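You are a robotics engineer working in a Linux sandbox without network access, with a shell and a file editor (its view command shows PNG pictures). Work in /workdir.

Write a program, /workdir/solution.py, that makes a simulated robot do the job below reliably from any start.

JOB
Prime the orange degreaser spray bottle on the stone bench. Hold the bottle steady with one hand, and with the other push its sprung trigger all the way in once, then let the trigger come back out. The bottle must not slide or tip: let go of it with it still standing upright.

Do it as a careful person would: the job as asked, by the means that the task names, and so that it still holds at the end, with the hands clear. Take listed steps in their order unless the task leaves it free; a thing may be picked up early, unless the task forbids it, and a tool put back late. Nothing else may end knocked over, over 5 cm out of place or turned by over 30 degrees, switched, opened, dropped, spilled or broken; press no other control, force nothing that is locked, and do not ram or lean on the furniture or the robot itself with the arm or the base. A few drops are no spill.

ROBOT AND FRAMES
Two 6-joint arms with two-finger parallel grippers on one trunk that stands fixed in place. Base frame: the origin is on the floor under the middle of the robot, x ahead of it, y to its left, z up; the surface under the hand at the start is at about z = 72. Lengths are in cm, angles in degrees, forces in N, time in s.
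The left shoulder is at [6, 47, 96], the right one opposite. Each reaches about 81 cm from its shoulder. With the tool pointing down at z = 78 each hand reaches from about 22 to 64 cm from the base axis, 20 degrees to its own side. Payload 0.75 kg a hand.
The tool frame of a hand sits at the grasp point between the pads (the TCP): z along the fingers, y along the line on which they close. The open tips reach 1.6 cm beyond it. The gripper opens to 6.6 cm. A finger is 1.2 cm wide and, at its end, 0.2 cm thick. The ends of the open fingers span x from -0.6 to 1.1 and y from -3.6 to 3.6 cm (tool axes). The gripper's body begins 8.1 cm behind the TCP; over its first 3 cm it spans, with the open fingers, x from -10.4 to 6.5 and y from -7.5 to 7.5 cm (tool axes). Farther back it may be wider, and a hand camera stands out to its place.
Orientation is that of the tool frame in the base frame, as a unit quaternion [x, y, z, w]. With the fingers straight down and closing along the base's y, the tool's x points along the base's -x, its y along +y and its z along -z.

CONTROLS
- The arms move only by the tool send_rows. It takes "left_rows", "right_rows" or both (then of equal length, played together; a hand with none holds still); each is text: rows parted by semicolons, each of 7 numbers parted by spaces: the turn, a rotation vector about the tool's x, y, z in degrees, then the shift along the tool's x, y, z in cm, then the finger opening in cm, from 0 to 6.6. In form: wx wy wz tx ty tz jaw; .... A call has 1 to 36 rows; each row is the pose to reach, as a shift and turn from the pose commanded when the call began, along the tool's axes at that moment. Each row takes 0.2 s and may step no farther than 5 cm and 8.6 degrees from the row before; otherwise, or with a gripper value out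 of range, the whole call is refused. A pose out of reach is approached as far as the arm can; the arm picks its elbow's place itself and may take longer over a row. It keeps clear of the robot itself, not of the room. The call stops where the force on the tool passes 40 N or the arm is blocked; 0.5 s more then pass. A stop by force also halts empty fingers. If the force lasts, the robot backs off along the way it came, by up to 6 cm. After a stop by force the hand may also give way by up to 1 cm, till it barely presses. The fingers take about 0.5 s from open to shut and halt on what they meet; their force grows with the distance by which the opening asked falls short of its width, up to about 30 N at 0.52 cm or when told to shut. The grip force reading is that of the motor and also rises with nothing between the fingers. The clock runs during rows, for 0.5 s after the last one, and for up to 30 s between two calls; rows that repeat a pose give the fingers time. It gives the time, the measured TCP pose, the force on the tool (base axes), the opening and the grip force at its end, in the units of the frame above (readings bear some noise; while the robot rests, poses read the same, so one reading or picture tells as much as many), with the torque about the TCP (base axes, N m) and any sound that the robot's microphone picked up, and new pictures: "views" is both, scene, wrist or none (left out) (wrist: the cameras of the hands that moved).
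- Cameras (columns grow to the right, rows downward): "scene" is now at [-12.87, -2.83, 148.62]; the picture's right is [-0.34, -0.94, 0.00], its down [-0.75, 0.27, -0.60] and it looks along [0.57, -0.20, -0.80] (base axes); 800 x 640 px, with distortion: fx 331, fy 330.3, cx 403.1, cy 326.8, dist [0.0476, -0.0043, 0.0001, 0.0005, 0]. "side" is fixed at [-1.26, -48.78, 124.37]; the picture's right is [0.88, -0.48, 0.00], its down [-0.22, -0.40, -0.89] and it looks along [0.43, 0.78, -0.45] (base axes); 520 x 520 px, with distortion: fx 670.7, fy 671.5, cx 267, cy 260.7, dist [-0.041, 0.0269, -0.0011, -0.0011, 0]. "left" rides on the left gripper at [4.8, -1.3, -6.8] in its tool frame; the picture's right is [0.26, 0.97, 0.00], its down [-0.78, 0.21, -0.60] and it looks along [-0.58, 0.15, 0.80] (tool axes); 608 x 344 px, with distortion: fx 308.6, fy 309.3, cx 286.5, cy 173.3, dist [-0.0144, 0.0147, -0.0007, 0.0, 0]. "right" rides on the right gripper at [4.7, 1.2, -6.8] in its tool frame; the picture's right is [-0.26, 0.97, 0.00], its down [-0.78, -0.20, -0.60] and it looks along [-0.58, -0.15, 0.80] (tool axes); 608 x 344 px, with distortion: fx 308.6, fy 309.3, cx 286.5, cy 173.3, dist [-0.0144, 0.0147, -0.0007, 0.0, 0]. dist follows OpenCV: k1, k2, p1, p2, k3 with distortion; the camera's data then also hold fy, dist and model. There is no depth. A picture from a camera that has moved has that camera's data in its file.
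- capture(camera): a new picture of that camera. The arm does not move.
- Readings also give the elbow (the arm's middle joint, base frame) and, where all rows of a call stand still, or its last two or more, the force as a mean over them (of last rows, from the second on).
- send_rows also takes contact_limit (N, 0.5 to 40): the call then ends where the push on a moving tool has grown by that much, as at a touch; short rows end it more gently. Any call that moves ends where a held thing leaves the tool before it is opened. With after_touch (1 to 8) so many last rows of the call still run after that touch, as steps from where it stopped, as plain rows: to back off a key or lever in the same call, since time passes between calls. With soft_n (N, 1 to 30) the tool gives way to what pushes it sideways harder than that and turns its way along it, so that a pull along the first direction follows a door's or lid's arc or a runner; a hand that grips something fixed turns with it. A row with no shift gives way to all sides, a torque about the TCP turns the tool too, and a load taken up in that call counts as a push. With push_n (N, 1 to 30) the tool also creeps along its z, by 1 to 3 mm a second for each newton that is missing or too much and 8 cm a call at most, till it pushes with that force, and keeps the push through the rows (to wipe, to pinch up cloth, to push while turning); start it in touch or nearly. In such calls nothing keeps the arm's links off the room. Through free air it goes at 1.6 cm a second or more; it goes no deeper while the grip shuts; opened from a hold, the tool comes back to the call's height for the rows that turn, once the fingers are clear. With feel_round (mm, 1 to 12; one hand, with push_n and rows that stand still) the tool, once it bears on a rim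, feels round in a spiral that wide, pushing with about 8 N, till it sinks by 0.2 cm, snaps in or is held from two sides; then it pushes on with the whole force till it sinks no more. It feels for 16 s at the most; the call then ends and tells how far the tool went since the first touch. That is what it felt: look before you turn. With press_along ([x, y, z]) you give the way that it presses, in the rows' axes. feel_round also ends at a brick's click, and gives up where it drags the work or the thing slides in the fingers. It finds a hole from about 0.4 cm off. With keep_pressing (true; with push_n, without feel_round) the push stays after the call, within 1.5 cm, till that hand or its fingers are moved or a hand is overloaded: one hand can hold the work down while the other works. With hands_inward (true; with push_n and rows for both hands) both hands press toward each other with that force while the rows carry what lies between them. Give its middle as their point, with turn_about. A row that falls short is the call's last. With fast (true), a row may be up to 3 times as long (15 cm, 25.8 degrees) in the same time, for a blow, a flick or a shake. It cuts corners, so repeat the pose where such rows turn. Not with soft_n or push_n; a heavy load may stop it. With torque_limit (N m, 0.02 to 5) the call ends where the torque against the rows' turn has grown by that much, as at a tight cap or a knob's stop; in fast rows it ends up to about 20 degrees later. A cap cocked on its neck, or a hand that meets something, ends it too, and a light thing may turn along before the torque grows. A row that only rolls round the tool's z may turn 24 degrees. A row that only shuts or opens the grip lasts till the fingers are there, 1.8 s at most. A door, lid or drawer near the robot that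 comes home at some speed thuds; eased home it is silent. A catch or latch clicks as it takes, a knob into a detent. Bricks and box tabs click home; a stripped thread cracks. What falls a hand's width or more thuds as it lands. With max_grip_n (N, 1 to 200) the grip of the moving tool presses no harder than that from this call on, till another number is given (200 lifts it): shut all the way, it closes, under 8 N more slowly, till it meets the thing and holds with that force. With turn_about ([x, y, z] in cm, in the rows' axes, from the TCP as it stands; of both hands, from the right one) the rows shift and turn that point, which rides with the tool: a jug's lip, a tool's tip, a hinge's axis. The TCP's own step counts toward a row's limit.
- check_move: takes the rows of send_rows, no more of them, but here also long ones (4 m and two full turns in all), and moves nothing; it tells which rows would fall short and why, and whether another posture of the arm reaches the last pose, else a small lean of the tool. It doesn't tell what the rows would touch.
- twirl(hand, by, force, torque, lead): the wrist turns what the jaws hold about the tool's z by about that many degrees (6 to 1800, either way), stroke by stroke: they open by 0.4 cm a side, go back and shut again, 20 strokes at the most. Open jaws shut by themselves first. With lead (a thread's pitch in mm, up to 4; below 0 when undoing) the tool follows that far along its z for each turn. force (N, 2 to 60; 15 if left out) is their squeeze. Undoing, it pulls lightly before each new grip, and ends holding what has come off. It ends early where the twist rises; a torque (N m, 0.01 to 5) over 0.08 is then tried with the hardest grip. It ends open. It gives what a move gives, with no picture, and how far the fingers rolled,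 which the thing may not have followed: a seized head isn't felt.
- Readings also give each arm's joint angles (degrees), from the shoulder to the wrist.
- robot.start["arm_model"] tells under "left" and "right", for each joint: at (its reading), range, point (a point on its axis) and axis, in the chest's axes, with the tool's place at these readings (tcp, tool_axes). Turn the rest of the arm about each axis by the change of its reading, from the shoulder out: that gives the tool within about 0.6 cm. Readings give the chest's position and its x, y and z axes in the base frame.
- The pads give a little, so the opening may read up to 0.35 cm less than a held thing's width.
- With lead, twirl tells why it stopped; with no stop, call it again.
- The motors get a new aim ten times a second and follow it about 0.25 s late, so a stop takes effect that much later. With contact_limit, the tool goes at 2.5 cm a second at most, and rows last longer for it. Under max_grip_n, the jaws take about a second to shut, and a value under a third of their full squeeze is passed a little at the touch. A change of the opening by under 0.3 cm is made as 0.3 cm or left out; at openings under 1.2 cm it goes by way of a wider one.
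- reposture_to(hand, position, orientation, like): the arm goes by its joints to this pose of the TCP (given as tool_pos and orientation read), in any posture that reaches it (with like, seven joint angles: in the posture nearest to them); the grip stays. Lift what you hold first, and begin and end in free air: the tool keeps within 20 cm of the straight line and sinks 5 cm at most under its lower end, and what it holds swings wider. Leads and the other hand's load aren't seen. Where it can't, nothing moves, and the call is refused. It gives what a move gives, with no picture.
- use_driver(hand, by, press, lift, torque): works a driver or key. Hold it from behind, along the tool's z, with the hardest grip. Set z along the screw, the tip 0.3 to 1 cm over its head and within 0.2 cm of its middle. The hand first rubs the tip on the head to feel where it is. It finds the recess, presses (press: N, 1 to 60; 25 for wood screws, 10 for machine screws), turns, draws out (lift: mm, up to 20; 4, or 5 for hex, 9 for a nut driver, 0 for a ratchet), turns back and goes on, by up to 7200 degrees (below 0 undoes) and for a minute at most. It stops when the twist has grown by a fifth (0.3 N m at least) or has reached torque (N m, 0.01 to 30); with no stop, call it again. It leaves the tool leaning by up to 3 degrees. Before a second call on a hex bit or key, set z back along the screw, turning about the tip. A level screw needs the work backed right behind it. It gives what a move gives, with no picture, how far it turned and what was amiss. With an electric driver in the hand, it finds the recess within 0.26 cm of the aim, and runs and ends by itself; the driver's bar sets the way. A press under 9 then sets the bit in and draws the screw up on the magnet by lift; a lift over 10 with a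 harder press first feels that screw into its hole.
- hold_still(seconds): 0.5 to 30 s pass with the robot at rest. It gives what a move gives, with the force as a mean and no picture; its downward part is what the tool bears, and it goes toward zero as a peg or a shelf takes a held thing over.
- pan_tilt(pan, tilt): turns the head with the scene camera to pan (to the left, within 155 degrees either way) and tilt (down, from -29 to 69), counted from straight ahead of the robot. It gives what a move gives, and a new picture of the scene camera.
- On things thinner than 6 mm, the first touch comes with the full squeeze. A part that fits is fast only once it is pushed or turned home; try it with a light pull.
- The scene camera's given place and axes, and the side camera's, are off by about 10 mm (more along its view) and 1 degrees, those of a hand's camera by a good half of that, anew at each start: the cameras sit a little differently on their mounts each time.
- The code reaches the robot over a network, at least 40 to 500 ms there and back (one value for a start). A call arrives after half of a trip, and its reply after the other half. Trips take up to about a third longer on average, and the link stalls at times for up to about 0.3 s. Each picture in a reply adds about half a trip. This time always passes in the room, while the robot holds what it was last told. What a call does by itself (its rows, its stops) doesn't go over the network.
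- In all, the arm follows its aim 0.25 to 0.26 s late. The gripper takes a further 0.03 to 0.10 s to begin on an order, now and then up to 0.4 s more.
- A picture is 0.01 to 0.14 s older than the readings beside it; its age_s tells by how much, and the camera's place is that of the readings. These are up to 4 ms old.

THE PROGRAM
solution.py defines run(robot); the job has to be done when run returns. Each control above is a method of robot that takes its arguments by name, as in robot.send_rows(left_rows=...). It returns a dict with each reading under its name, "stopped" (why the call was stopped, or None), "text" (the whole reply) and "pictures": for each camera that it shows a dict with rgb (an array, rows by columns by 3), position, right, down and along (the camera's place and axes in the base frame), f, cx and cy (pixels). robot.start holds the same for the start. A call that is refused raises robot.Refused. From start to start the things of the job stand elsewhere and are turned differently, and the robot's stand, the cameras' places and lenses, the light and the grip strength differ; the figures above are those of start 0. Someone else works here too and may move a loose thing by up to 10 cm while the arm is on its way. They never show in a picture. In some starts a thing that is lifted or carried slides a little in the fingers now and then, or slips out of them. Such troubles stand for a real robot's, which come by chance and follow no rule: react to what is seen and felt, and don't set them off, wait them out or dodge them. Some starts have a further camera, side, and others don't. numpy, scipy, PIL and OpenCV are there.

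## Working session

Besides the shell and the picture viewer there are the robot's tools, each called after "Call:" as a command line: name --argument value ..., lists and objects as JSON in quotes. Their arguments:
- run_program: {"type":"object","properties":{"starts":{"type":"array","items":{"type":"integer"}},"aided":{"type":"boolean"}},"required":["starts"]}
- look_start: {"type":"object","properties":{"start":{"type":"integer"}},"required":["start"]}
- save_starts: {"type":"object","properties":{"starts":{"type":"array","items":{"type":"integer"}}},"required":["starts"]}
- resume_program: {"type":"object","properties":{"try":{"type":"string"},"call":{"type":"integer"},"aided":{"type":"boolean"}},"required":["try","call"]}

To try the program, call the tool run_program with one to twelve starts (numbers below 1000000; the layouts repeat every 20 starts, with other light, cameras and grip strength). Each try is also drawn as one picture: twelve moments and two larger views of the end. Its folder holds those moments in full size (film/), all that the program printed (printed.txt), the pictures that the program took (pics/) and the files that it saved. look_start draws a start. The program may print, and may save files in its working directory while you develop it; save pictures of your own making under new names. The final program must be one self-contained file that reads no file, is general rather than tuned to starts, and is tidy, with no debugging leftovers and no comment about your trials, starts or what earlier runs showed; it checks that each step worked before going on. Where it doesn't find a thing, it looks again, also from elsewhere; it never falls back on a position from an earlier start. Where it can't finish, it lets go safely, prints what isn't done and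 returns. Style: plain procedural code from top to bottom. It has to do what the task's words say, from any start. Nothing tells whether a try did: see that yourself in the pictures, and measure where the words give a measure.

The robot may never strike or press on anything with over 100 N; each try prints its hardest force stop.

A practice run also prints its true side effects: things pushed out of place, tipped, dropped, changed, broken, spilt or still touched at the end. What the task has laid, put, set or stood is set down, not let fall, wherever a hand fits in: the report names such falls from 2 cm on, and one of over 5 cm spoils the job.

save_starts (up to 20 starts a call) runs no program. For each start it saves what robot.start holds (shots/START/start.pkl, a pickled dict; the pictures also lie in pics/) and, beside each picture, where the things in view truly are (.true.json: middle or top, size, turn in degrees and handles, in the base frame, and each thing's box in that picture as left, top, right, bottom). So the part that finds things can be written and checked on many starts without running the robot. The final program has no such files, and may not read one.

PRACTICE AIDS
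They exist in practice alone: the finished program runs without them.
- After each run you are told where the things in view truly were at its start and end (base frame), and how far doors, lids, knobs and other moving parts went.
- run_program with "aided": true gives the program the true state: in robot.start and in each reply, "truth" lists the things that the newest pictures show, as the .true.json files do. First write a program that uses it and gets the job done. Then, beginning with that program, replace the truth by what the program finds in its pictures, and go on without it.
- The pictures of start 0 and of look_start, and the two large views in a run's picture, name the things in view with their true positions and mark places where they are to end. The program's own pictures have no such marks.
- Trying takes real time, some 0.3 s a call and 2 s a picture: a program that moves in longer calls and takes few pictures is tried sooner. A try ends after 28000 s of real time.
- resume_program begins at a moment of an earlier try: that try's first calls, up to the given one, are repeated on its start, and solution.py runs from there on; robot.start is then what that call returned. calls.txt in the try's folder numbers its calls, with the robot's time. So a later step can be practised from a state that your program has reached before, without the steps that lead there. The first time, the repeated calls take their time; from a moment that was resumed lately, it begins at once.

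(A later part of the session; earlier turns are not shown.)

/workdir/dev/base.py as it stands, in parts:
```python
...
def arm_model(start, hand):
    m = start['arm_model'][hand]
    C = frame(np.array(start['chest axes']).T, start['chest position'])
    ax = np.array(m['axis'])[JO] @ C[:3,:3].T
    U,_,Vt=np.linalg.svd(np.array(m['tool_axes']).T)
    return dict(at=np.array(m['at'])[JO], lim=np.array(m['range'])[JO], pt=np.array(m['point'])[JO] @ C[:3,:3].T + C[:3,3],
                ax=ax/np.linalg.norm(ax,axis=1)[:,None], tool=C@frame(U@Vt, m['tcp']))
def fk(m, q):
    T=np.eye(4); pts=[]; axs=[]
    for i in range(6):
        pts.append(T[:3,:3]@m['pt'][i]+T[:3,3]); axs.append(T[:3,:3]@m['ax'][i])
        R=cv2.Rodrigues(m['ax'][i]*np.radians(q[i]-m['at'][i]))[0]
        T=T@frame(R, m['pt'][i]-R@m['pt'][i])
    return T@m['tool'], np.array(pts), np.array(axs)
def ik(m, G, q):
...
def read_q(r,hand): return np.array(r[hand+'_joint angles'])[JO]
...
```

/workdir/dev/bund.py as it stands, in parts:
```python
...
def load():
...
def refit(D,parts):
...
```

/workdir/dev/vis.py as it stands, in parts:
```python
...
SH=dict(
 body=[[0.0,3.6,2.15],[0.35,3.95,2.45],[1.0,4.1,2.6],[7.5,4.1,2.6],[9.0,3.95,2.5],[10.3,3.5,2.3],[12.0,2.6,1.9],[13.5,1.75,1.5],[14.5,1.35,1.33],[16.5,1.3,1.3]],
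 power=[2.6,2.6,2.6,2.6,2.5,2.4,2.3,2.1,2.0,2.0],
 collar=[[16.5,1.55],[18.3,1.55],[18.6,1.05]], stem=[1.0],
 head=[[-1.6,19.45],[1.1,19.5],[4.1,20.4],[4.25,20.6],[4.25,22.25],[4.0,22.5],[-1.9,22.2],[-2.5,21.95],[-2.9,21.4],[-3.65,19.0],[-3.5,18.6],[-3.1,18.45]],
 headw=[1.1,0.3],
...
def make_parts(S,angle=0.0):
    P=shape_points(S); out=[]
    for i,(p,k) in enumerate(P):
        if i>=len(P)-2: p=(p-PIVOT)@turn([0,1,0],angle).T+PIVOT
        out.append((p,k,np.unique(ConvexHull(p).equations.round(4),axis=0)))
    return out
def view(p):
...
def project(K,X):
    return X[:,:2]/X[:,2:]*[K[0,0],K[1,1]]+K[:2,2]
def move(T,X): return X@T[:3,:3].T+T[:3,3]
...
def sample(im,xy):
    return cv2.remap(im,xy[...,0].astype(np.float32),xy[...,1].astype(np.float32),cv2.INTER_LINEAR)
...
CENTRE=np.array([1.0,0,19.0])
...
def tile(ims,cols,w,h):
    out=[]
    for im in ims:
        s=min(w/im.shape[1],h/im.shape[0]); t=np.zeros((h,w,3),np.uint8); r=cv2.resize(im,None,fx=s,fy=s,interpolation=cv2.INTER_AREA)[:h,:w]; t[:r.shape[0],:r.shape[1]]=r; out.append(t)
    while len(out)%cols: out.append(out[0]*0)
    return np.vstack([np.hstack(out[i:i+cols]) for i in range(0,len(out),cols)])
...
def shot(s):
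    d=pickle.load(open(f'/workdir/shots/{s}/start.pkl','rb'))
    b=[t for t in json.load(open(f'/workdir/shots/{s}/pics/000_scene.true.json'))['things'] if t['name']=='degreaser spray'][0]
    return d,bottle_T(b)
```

View /workdir/tmp/z.png

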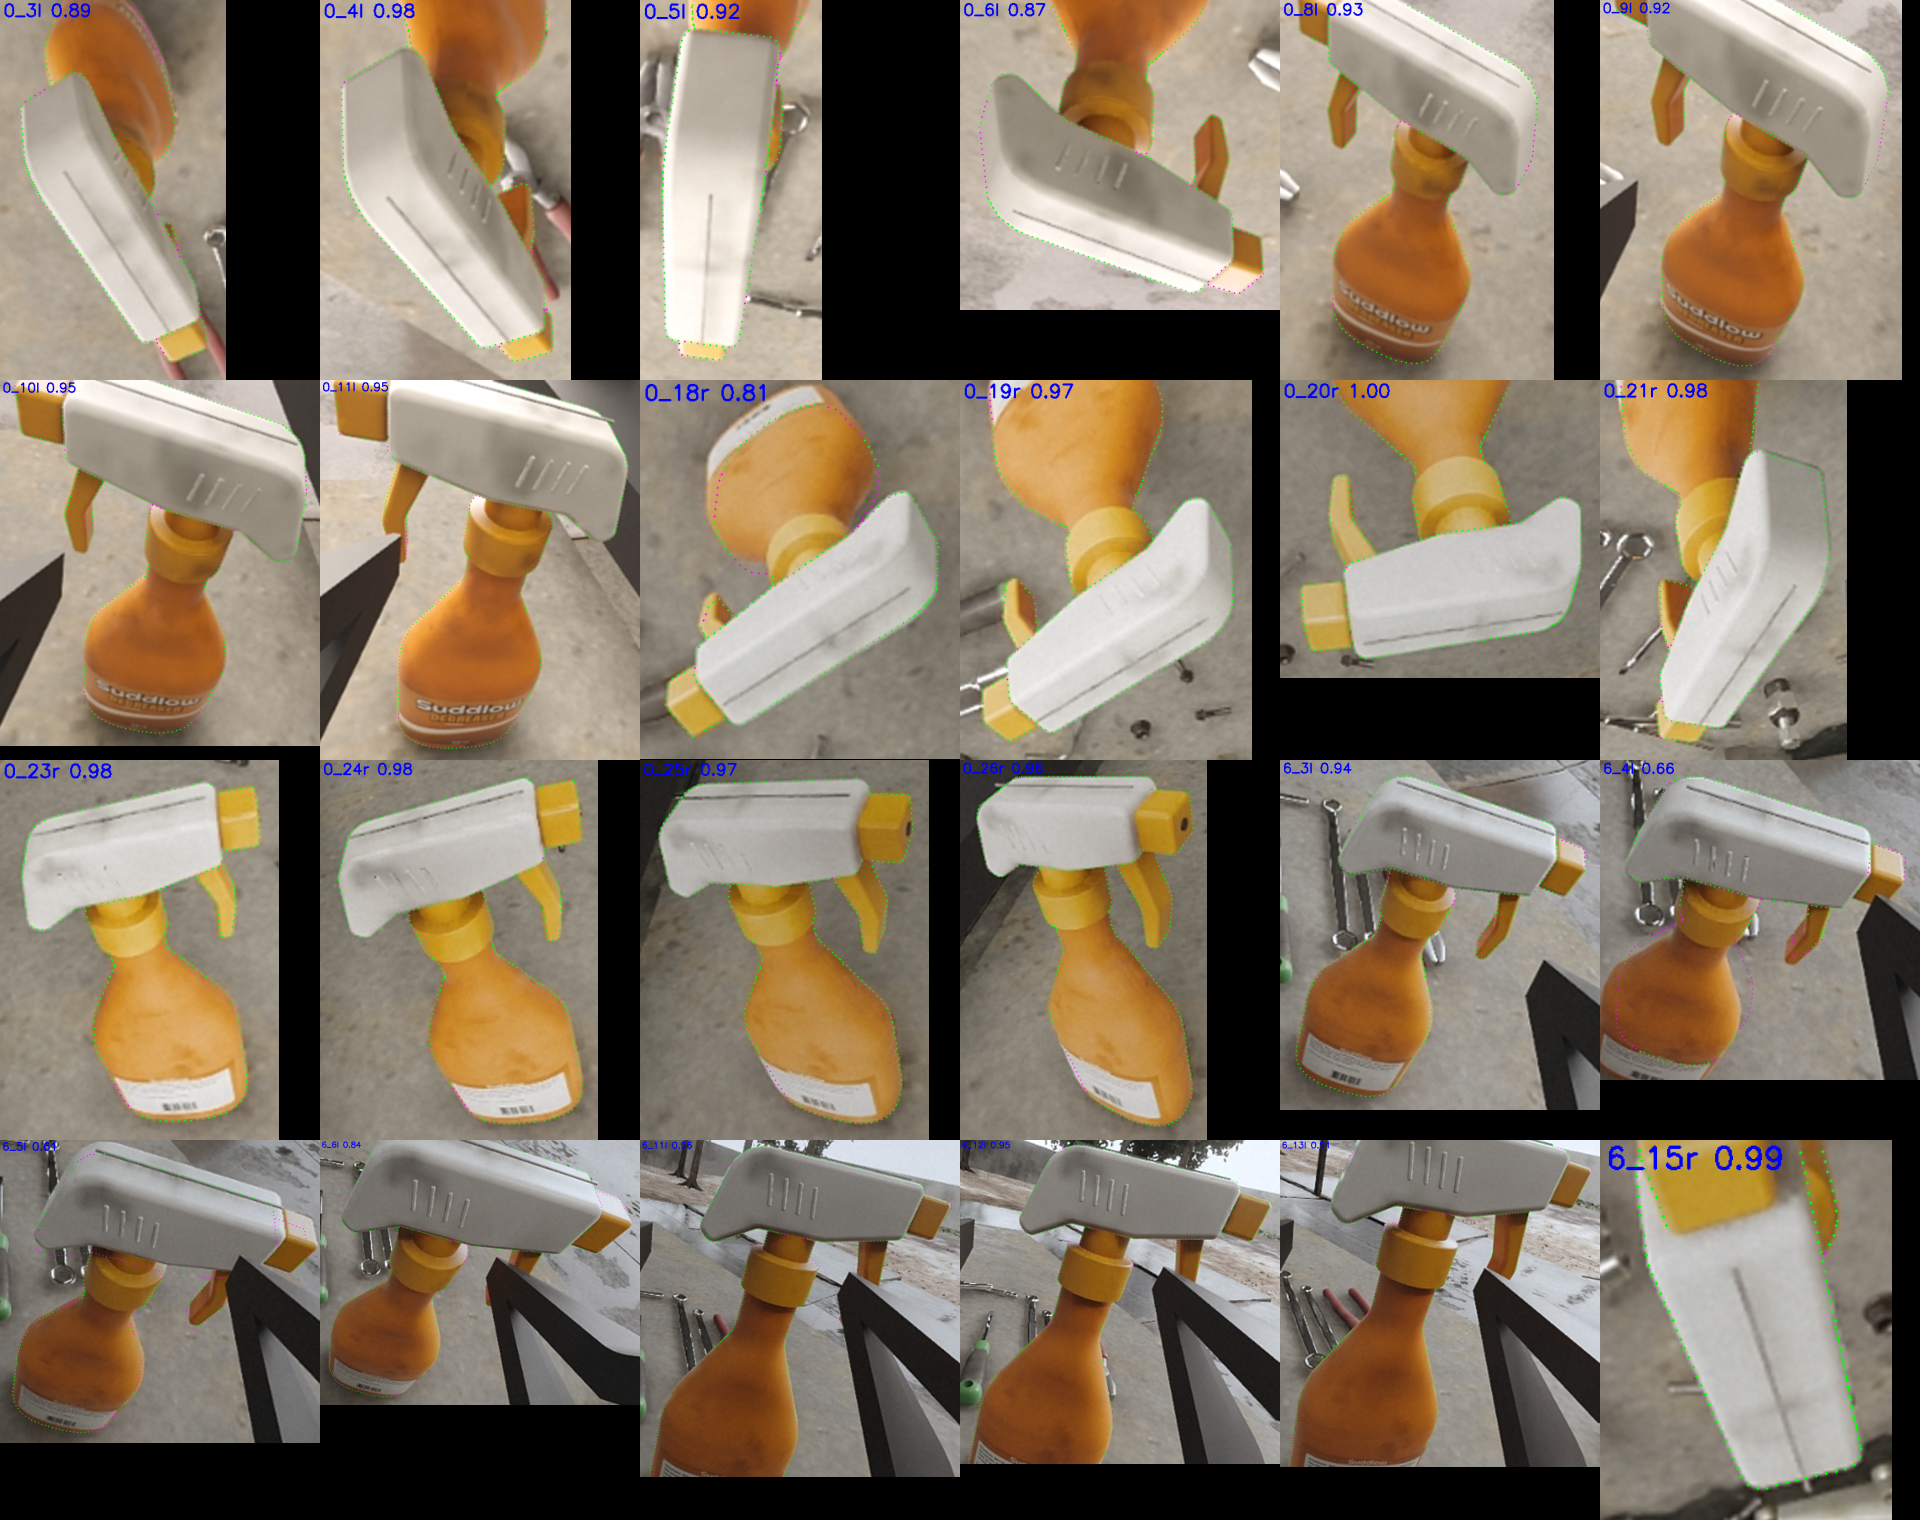

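```bash
cd /workdir/dev; cat > t3.py <<'E'
from bund import *
S=pickle.load(open('../tmp/shape.pkl','rb')); parts=make_parts(S); D=load(); refit(D,parts)
for g in D[15:]:
    E=np.linalg.inv(g['T0'])@g['T']; print(g['name'],'%.2f'%g['q'],(move(E,CENTRE[None])[0]-CENTRE).round(2),np.degrees(cv2.Rodrigues(E[:3,:3])[0].ravel()).round(1))
ims=[]
for g in D:
    if g['q']<0.76:
        ims+=[g['v']['rgb'].clip(0,255).astype(np.uint8)[...,::-1],cv2.cvtColor((g['v']['orange']*255).astype(np.uint8),cv2.COLOR_GRAY2BGR)]
cv2.imwrite('../tmp/z.png',tile(ims,6,320,260))
E
python3 t3.py
```

```text
0_3l 0.89 [-0.64  0.39  0.18] [-0.2  1.6 -0.3]
0_4l 0.98 [-0.58  0.51 -0.03] [0.3 2.1 0.3]
0_5l 0.92 [-0.51  0.7  -0.22] [0.7 2.6 0.7]
0_6l 0.87 [-0.4   0.29  0.3 ] [-0.3  1.5  0. ]
0_8l 0.93 [0.41 0.26 0.99] [-1.7 -0.2  0.8]
0_9l 0.92 [0.63 0.46 0.9 ] [-1.9 -0.3  1. ]
0_10l 0.95 [0.5  0.45 0.96] [-1.9 -0.1  0.7]
0_11l 0.94 [0.63 0.57 1.02] [-2.4 -0.1  0.7]
0_18r 0.80 [0.66 1.5  0.05] [ 4.2 -4.9  0.9]
0_19r 0.97 [0.27 1.09 0.41] [ 1.  -4.7  1.1]
0_20r 0.99 [ 0.61  0.5  -0.46] [-0.1 -4.8  0.4]
0_21r 0.98 [-0.45  1.79  0.9 ] [ 1.9 -3.7  2.9]
0_23r 0.98 [-0.79 -1.2  -2.55] [-4.4 -2.5  0.7]
0_24r 0.98 [-1.78 -0.99 -2.65] [-4.9 -2.2  1.8]
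0_25r 0.96 [-1.22 -0.82 -2.72] [-4.6 -3.   1.4]
0_26r 0.96 [-1.54 -0.52 -2.8 ] [-4.6 -2.9  1.5]
6_3l 0.94 [ 3.33 -1.14 -0.82] [-1.4  2.2 -5.7]
6_4l 0.50 [ 2.69 -1.27 -0.87] [ 6.3 -0.3 -6.9]
6_5l 0.49 [ 2.45 -0.2  -1.93] [-1.4 -1.2 -9.5]
6_6l 0.84 [ 2.65 -1.03 -0.88] [-1.9  1.9 -5.1]
6_11l 0.96 [ 3.15 -0.71 -1.17] [-2.4  1.2 -4.5]
6_12l 0.95 [ 3.14 -0.4  -0.99] [-2.2  0.9 -4.5]
6_13l 0.90 [ 3.   -0.95 -1.24] [-2.7  1.7 -4.3]
6_15r 0.99 [ 0.15  0.02 -0.01] [-0.9  0.1 -0.7]
6_16r 0.94 [ 0.08  0.23 -0.14] [-0.7 -0.3 -0.9]
6_17r 0.94 [ 0.11  0.27 -0.11] [-1.  -0.7 -0.8]
7_3l 0.60 [-3.8   0.09 -2.49] [ 2.2 12.9 -0.3]
7_4l 0.74 [-1.89  1.1  -1.37] [-2.2  6.   5.7]
7_5l 0.92 [-0.8   0.19  0.58] [-5.1  3.5  2.6]
7_7l 0.94 [1.08 1.67 2.19] [-6.9 -0.2  3.8]
7_8l 0.94 [1.58 2.58 1.64] [-6.3  0.   4.6]
7_9l 0.89 [1.33 2.15 2.32] [-6.4  0.3  3.6]
7_10l 0.53 [0.88 3.06 2.87] [-7.2 -2.   3.6]
7_17r 0.93 [0.17 0.16 0.33] [ 0.2 -2.1  1.1]
7_18r 0.52 [-1.53 -1.54 -4.52] [-9.9  0.3  6.6]
7_19r 0.74 [0.02 0.24 0.75] [ 0.6 -1.5  1.1]
7_21r 0.92 [-0.83 -0.54 -0.61] [-0.7 -1.5  2.2]
7_22r 0.90 [-1.15 -0.38 -0.5 ] [-0.6 -1.2  2.3]
7_23r 0.96 [-0.77 -0.65 -0.76] [-0.8 -1.7  2.4]
7_24r 0.93 [-0.82 -0.59 -0.91] [-0.8 -1.6  2.5]
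12_3l 0.92 [-0.8  -0.83 -0.04] [-4.5  0.8 -3.3]
12_4l 0.92 [-0.53 -0.57  0.01] [-5.4  1.3 -4.6]
12_5l 0.91 [-1.05  0.02  0.92] [-5.1  1.4 -4.2]
12_6l 0.96 [ 0.19 -0.68 -0.78] [-5.4  0.5 -4. ]
12_8l 0.92 [ 1.49  1.06 -2.02] [-5.3 -0.6 -4.5]
12_9l 0.93 [ 1.48  1.74 -1.61] [-5.1 -0.1 -5. ]
12_10l 0.90 [ 1.65  1.13 -1.96] [-4.8  0.1 -4.8]
12_11l 0.94 [ 1.65  1.32 -2.05] [-4.2  0.4 -4.7]
12_18r 0.23 [-4.43  0.38 -6.68] [ 10.4   7.4 -10.2]
12_19r 0.91 [-0.64  0.45 -0.48] [-0.   2.4  2.9]
12_20r 0.85 [-0.65  0.09  0.07] [0.7 3.2 2.3]
12_22r 0.96 [ 0.26  0.68 -0.61] [-0.8  2.7  3. ]
12_23r 0.94 [ 0.44  0.61 -0.48] [-1.   2.7  3.1]
12_24r 0.87 [ 0.14  0.71 -0.67] [-1.4  2.4  3.1]
12_25r 0.88 [ 0.13  0.66 -0.67] [-1.8  2.1  2.4]
```

View /workdir/tmp/z.png

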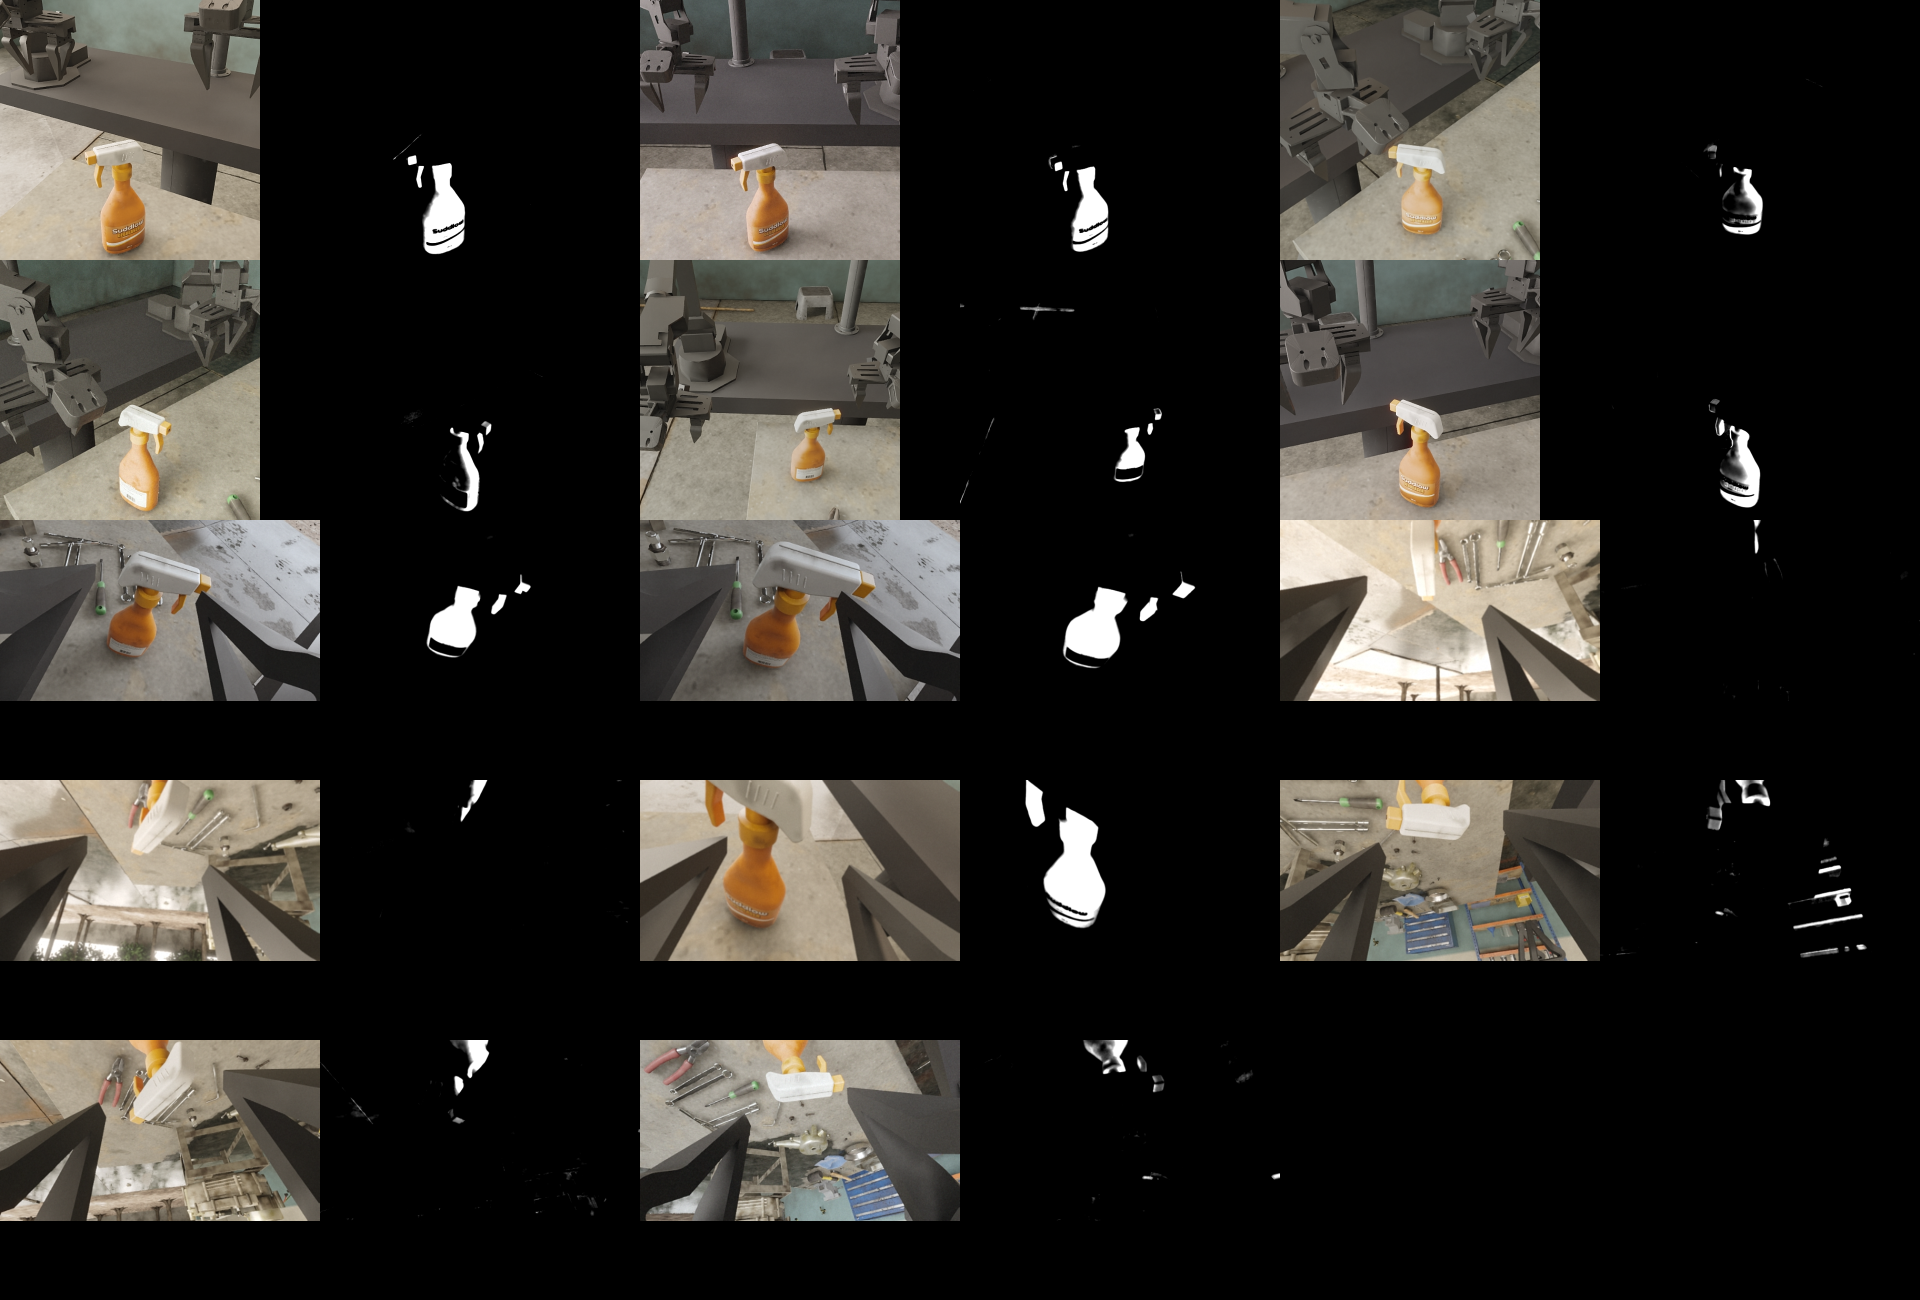

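```bash
cd /workdir/dev; cat > t4.py <<'E'
from bund import *
S=pickle.load(open('../tmp/shape.pkl','rb')); parts=make_parts(S)
def orange2(sm):
    px=sm[::4,::4].reshape(-1,3); px=px[px.mean(1)>=np.median(px.mean(1))*0.8]
    med=np.median(px/(px.sum(1,keepdims=True)+1),axis=0)
    r,g,b=cv2.split(sm/(3*med).astype(np.float32))
    chroma=(r-b)/(np.minimum(r+b,200)+30)
    hue=(g-b)/np.maximum(r-b,1)
    return (np.clip((chroma-0.09)/0.16,0,1)*np.clip((hue-0.1)/0.12,0,1)).astype(np.float32)
D=load(); ims=[]
for g in D:
    if g['name'] in ('side9','side10','side13','side18','6_4l','7_3l','7_4l','7_18r','7_19r','12_18r','0_6l','6_13l'):
        ims+=[g['v']['rgb'].clip(0,255).astype(np.uint8)[...,::-1],cv2.cvtColor((orange2(g['v']['smooth'])*255).astype(np.uint8),cv2.COLOR_GRAY2BGR)]
for s in (1,7,17):
    v=view(shot(s)[0]['pictures']['scene']); ims+=[v['rgb'].clip(0,255).astype(np.uint8)[...,::-1],cv2.cvtColor((orange2(v['smooth'])*255).astype(np.uint8),cv2.COLOR_GRAY2BGR)]
cv2.imwrite('../tmp/z.png',tile(ims,6,320,250))
E
python3 t4.py
```

```text
(no output)
```

View /workdir/tmp/z.png

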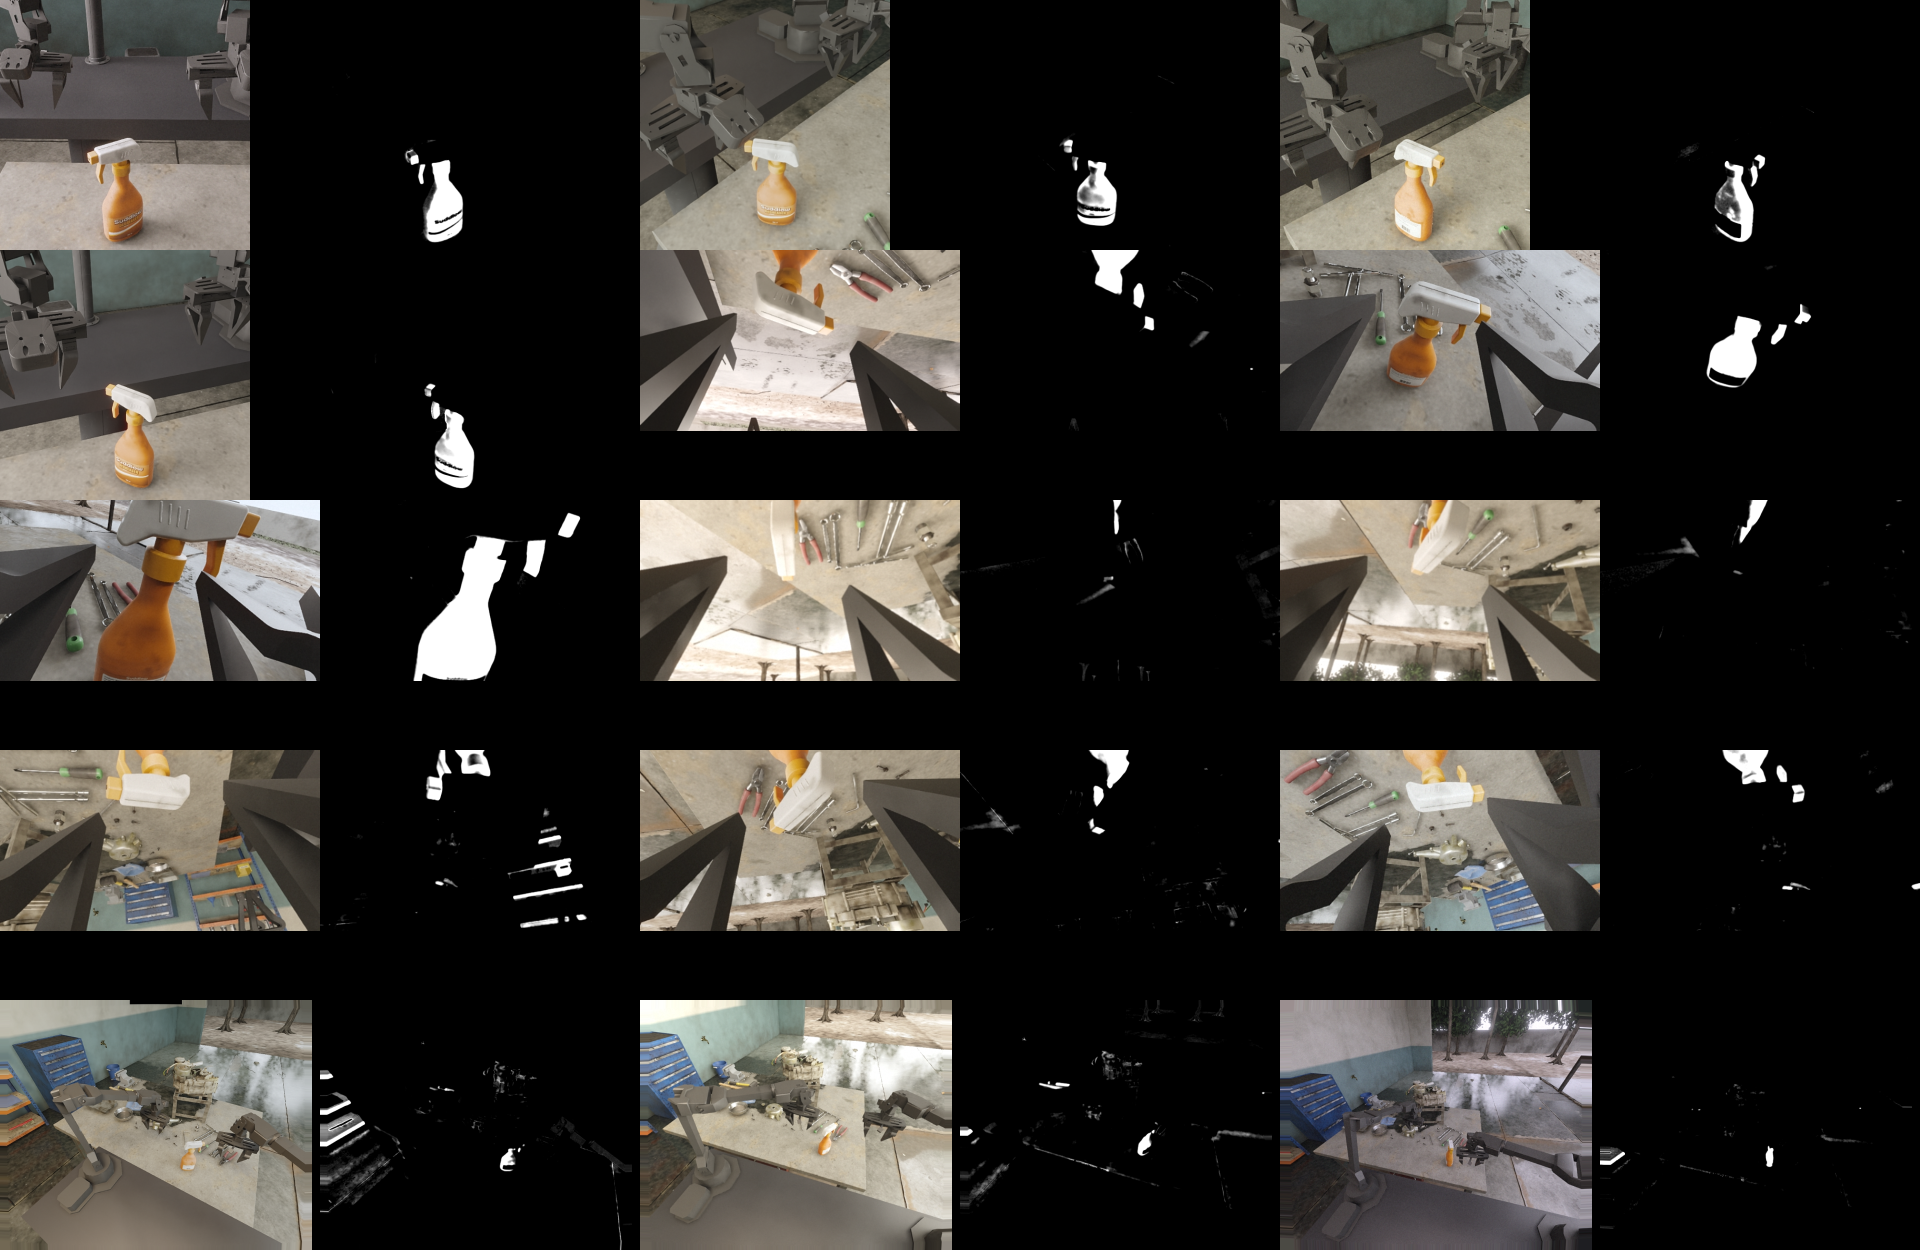

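```bash
cd /workdir/dev; cat > t5.py <<'E'
from base import *
np.set_printoptions(suppress=True,linewidth=200,precision=2)
for s in (0,7,12):
    L=pickle.load(open(f'../runs/003_start{s}/log.pkl','rb')); st=L[0][1]
    for h in ('left','right'):
        m=arm_model(st,h); rows=[]; qp=read_q(st,h); Cp=L[0][2][h]
        for tag,r,cmd in L[1:]:
            if np.allclose(cmd[h],Cp): continue
            Cp=cmd[h]; q=read_q(r,h); qc=ik(m,cmd[h],q); rows.append(np.r_[qc-q,qc-qp,np.linalg.norm(fk(m,q)[0][:3,3]-r[h+'_tool_pos'])]); qp=qc
        R=np.array(rows); print(s,h,'fk err',R[:,12].max().round(2))
        for j in range(6):
            up=R[R[:,6+j]>1.5,j]; dn=R[R[:,6+j]<-1.5,j]; print('   j',j,'up',up,'dn',dn)
E
python3 t5.py | head -28
```

```text
0 left fk err 0.09
   j 0 up [0.08 0.11 0.04 0.5 ] dn [ 0.26 -0.05  0.49 -0.28 -0.15 -0.12]
   j 1 up [1.72 0.84 0.9  1.04 1.1  0.87] dn [-0.83 -1.6  -0.61 -1.62 -0.6 ]
   j 2 up [ 0.41  0.38 -0.39  0.34  0.  ] dn [-2.53  0.01 -0.8  -0.58]
   j 3 up [0.21 0.39 0.89 0.04] dn [-0.12 -0.79 -0.75 -0.34 -0.7 ]
   j 4 up [ 1.26  0.69  0.61  0.19 -0.04] dn [-0.23 -0.33 -0.51]
   j 5 up [0.37 1.   0.17 0.25 0.2 ] dn [ 0.23 -0.44 -0.26 -1.18 -0.19  0.2 ]
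0 right fk err 0.08
   j 0 up [0.61 0.03 0.34 0.4 ] dn [-0.32  0.1   0.3  -0.15 -0.22 -0.07]
   j 1 up [1.05 0.64 0.73 0.85 0.63 0.69] dn [-0.91 -1.29 -1.4  -1.55 -0.9 ]
   j 2 up [0.69 0.47 0.3  0.44 0.9 ] dn [-1.11 -0.59 -0.58 -0.3 ]
   j 3 up [ 0.36 -0.2   0.4   0.28] dn [ 0.35 -0.79 -0.13 -0.6 ]
   j 4 up [ 0.21  1.2   0.19  0.38 -0.14] dn [-0.33 -0.44 -0.43 -0.6 ]
   j 5 up [0.03 0.3  0.57 0.19] dn [-0.25  0.26 -0.21  0.5   0.12 -0.22 -0.31]
7 left fk err 0.09
   j 0 up [0.29 0.34 0.11 0.49] dn [-0.23 -0.15 -0.   -0.03 -0.42 -0.33 -0.39]
   j 1 up [0.99 0.84 0.89 1.19 0.52 0.43] dn [-0.84 -1.   -2.37 -1.2 ]
   j 2 up [0.28 0.71 0.27 0.9 ] dn [-1.41 -0.92 -0.69 -0.27]
   j 3 up [0.39 0.72 0.67 0.01] dn [-0.3  -0.7  -0.93 -0.44 -0.9 ]
   j 4 up [ 0.19  0.47  0.16 -0.06] dn [ 0.21 -0.03 -0.71]
   j 5 up [ 0.52  0.5  -0.11  0.32  0.08] dn [-0.13 -0.14 -0.49 -0.77 -0.49 -0.01]
7 right fk err 0.06
   j 0 up [-0.22  0.01  0.11  0.69] dn [-0.15 -0.15 -0.2  -0.25 -0.34 -0.09 -0.24]
   j 1 up [0.89 0.84 0.44 0.97 0.87 0.42] dn [-1.31 -1.1  -2.05 -1.2 ]
   j 2 up [0.45 0.91 0.84 0.71] dn [-1.26 -0.41 -0.8  -0.15]
   j 3 up [0.38 0.3  0.76 0.72 0.43] dn [ 0.02 -0.69 -0.37 -0.69]
   j 4 up [-0.11  0.64  0.41  0.34] dn [ 0.11 -0.18]
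   j 5 up [ 0.42 -0.13  0.07  0.03] dn [-0.1  -0.75 -0.22  0.   -0.88 -0.64  0.29]
```

```bash
cd /workdir/dev; cat > t6.py <<'E'
from bund import *
S=pickle.load(open('../tmp/shape.pkl','rb')); parts=make_parts(S); D=load(); refit(D,parts)
# seam: find the dark ridge near the top centre line and triangulate
rows=[];rhs=[]
from scipy.optimize import least_squares
obs=[]
for g in D[15:]:
    if g['q']<0.88: continue
    v=g['v']; X=np.column_stack([np.linspace(-1.5,3.5,12),np.zeros(12),np.full(12,22.42)])
    x=project(v['K'],move(g['T'],X)); t=x[-1]-x[0]; t/=np.linalg.norm(t); n=np.array([-t[1],t[0]])
    s=np.arange(-7,7.01,.25); pr=sample(v['smooth'],x[:,None]+s[None,:,None]*n).mean(2)
    sc=np.minimum(pr[:,:-20],pr[:,20:])-pr[:,10:-10]; k=sc.argmax(1)
    for i in range(12):
        if sc[i,k[i]]>12 and 3<x[i,1]<340: obs.append((v['K'],g['T'],X[i,0],n,x[i]@n+s[10:-10][k[i]]))
r=least_squares(lambda p:[project(K,move(T,np.array([[u,p[0],p[1]+p[2]*u]])))[0]@n-y for K,T,u,n,y in obs],[0,22.4,0],loss='soft_l1',f_scale=.4)
print(len(obs),r.x,np.median(np.abs(r.fun)))
# clean the body: fewer, smoother rings
SH['body']=[[0.0,3.55,2.05],[0.35,3.92,2.42],[1.0,4.02,2.5],[7.0,4.03,2.5],[8.2,3.92,2.42],[9.3,3.55,2.25],[10.5,2.95,2.0],[12.0,2.18,1.74],[13.3,1.55,1.46],[14.3,1.3,1.3],[16.4,1.3,1.3]]
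E
python3 t6.py
```

```text
396 [-0.002 22.394  0.052] 0.33232874400955126
```

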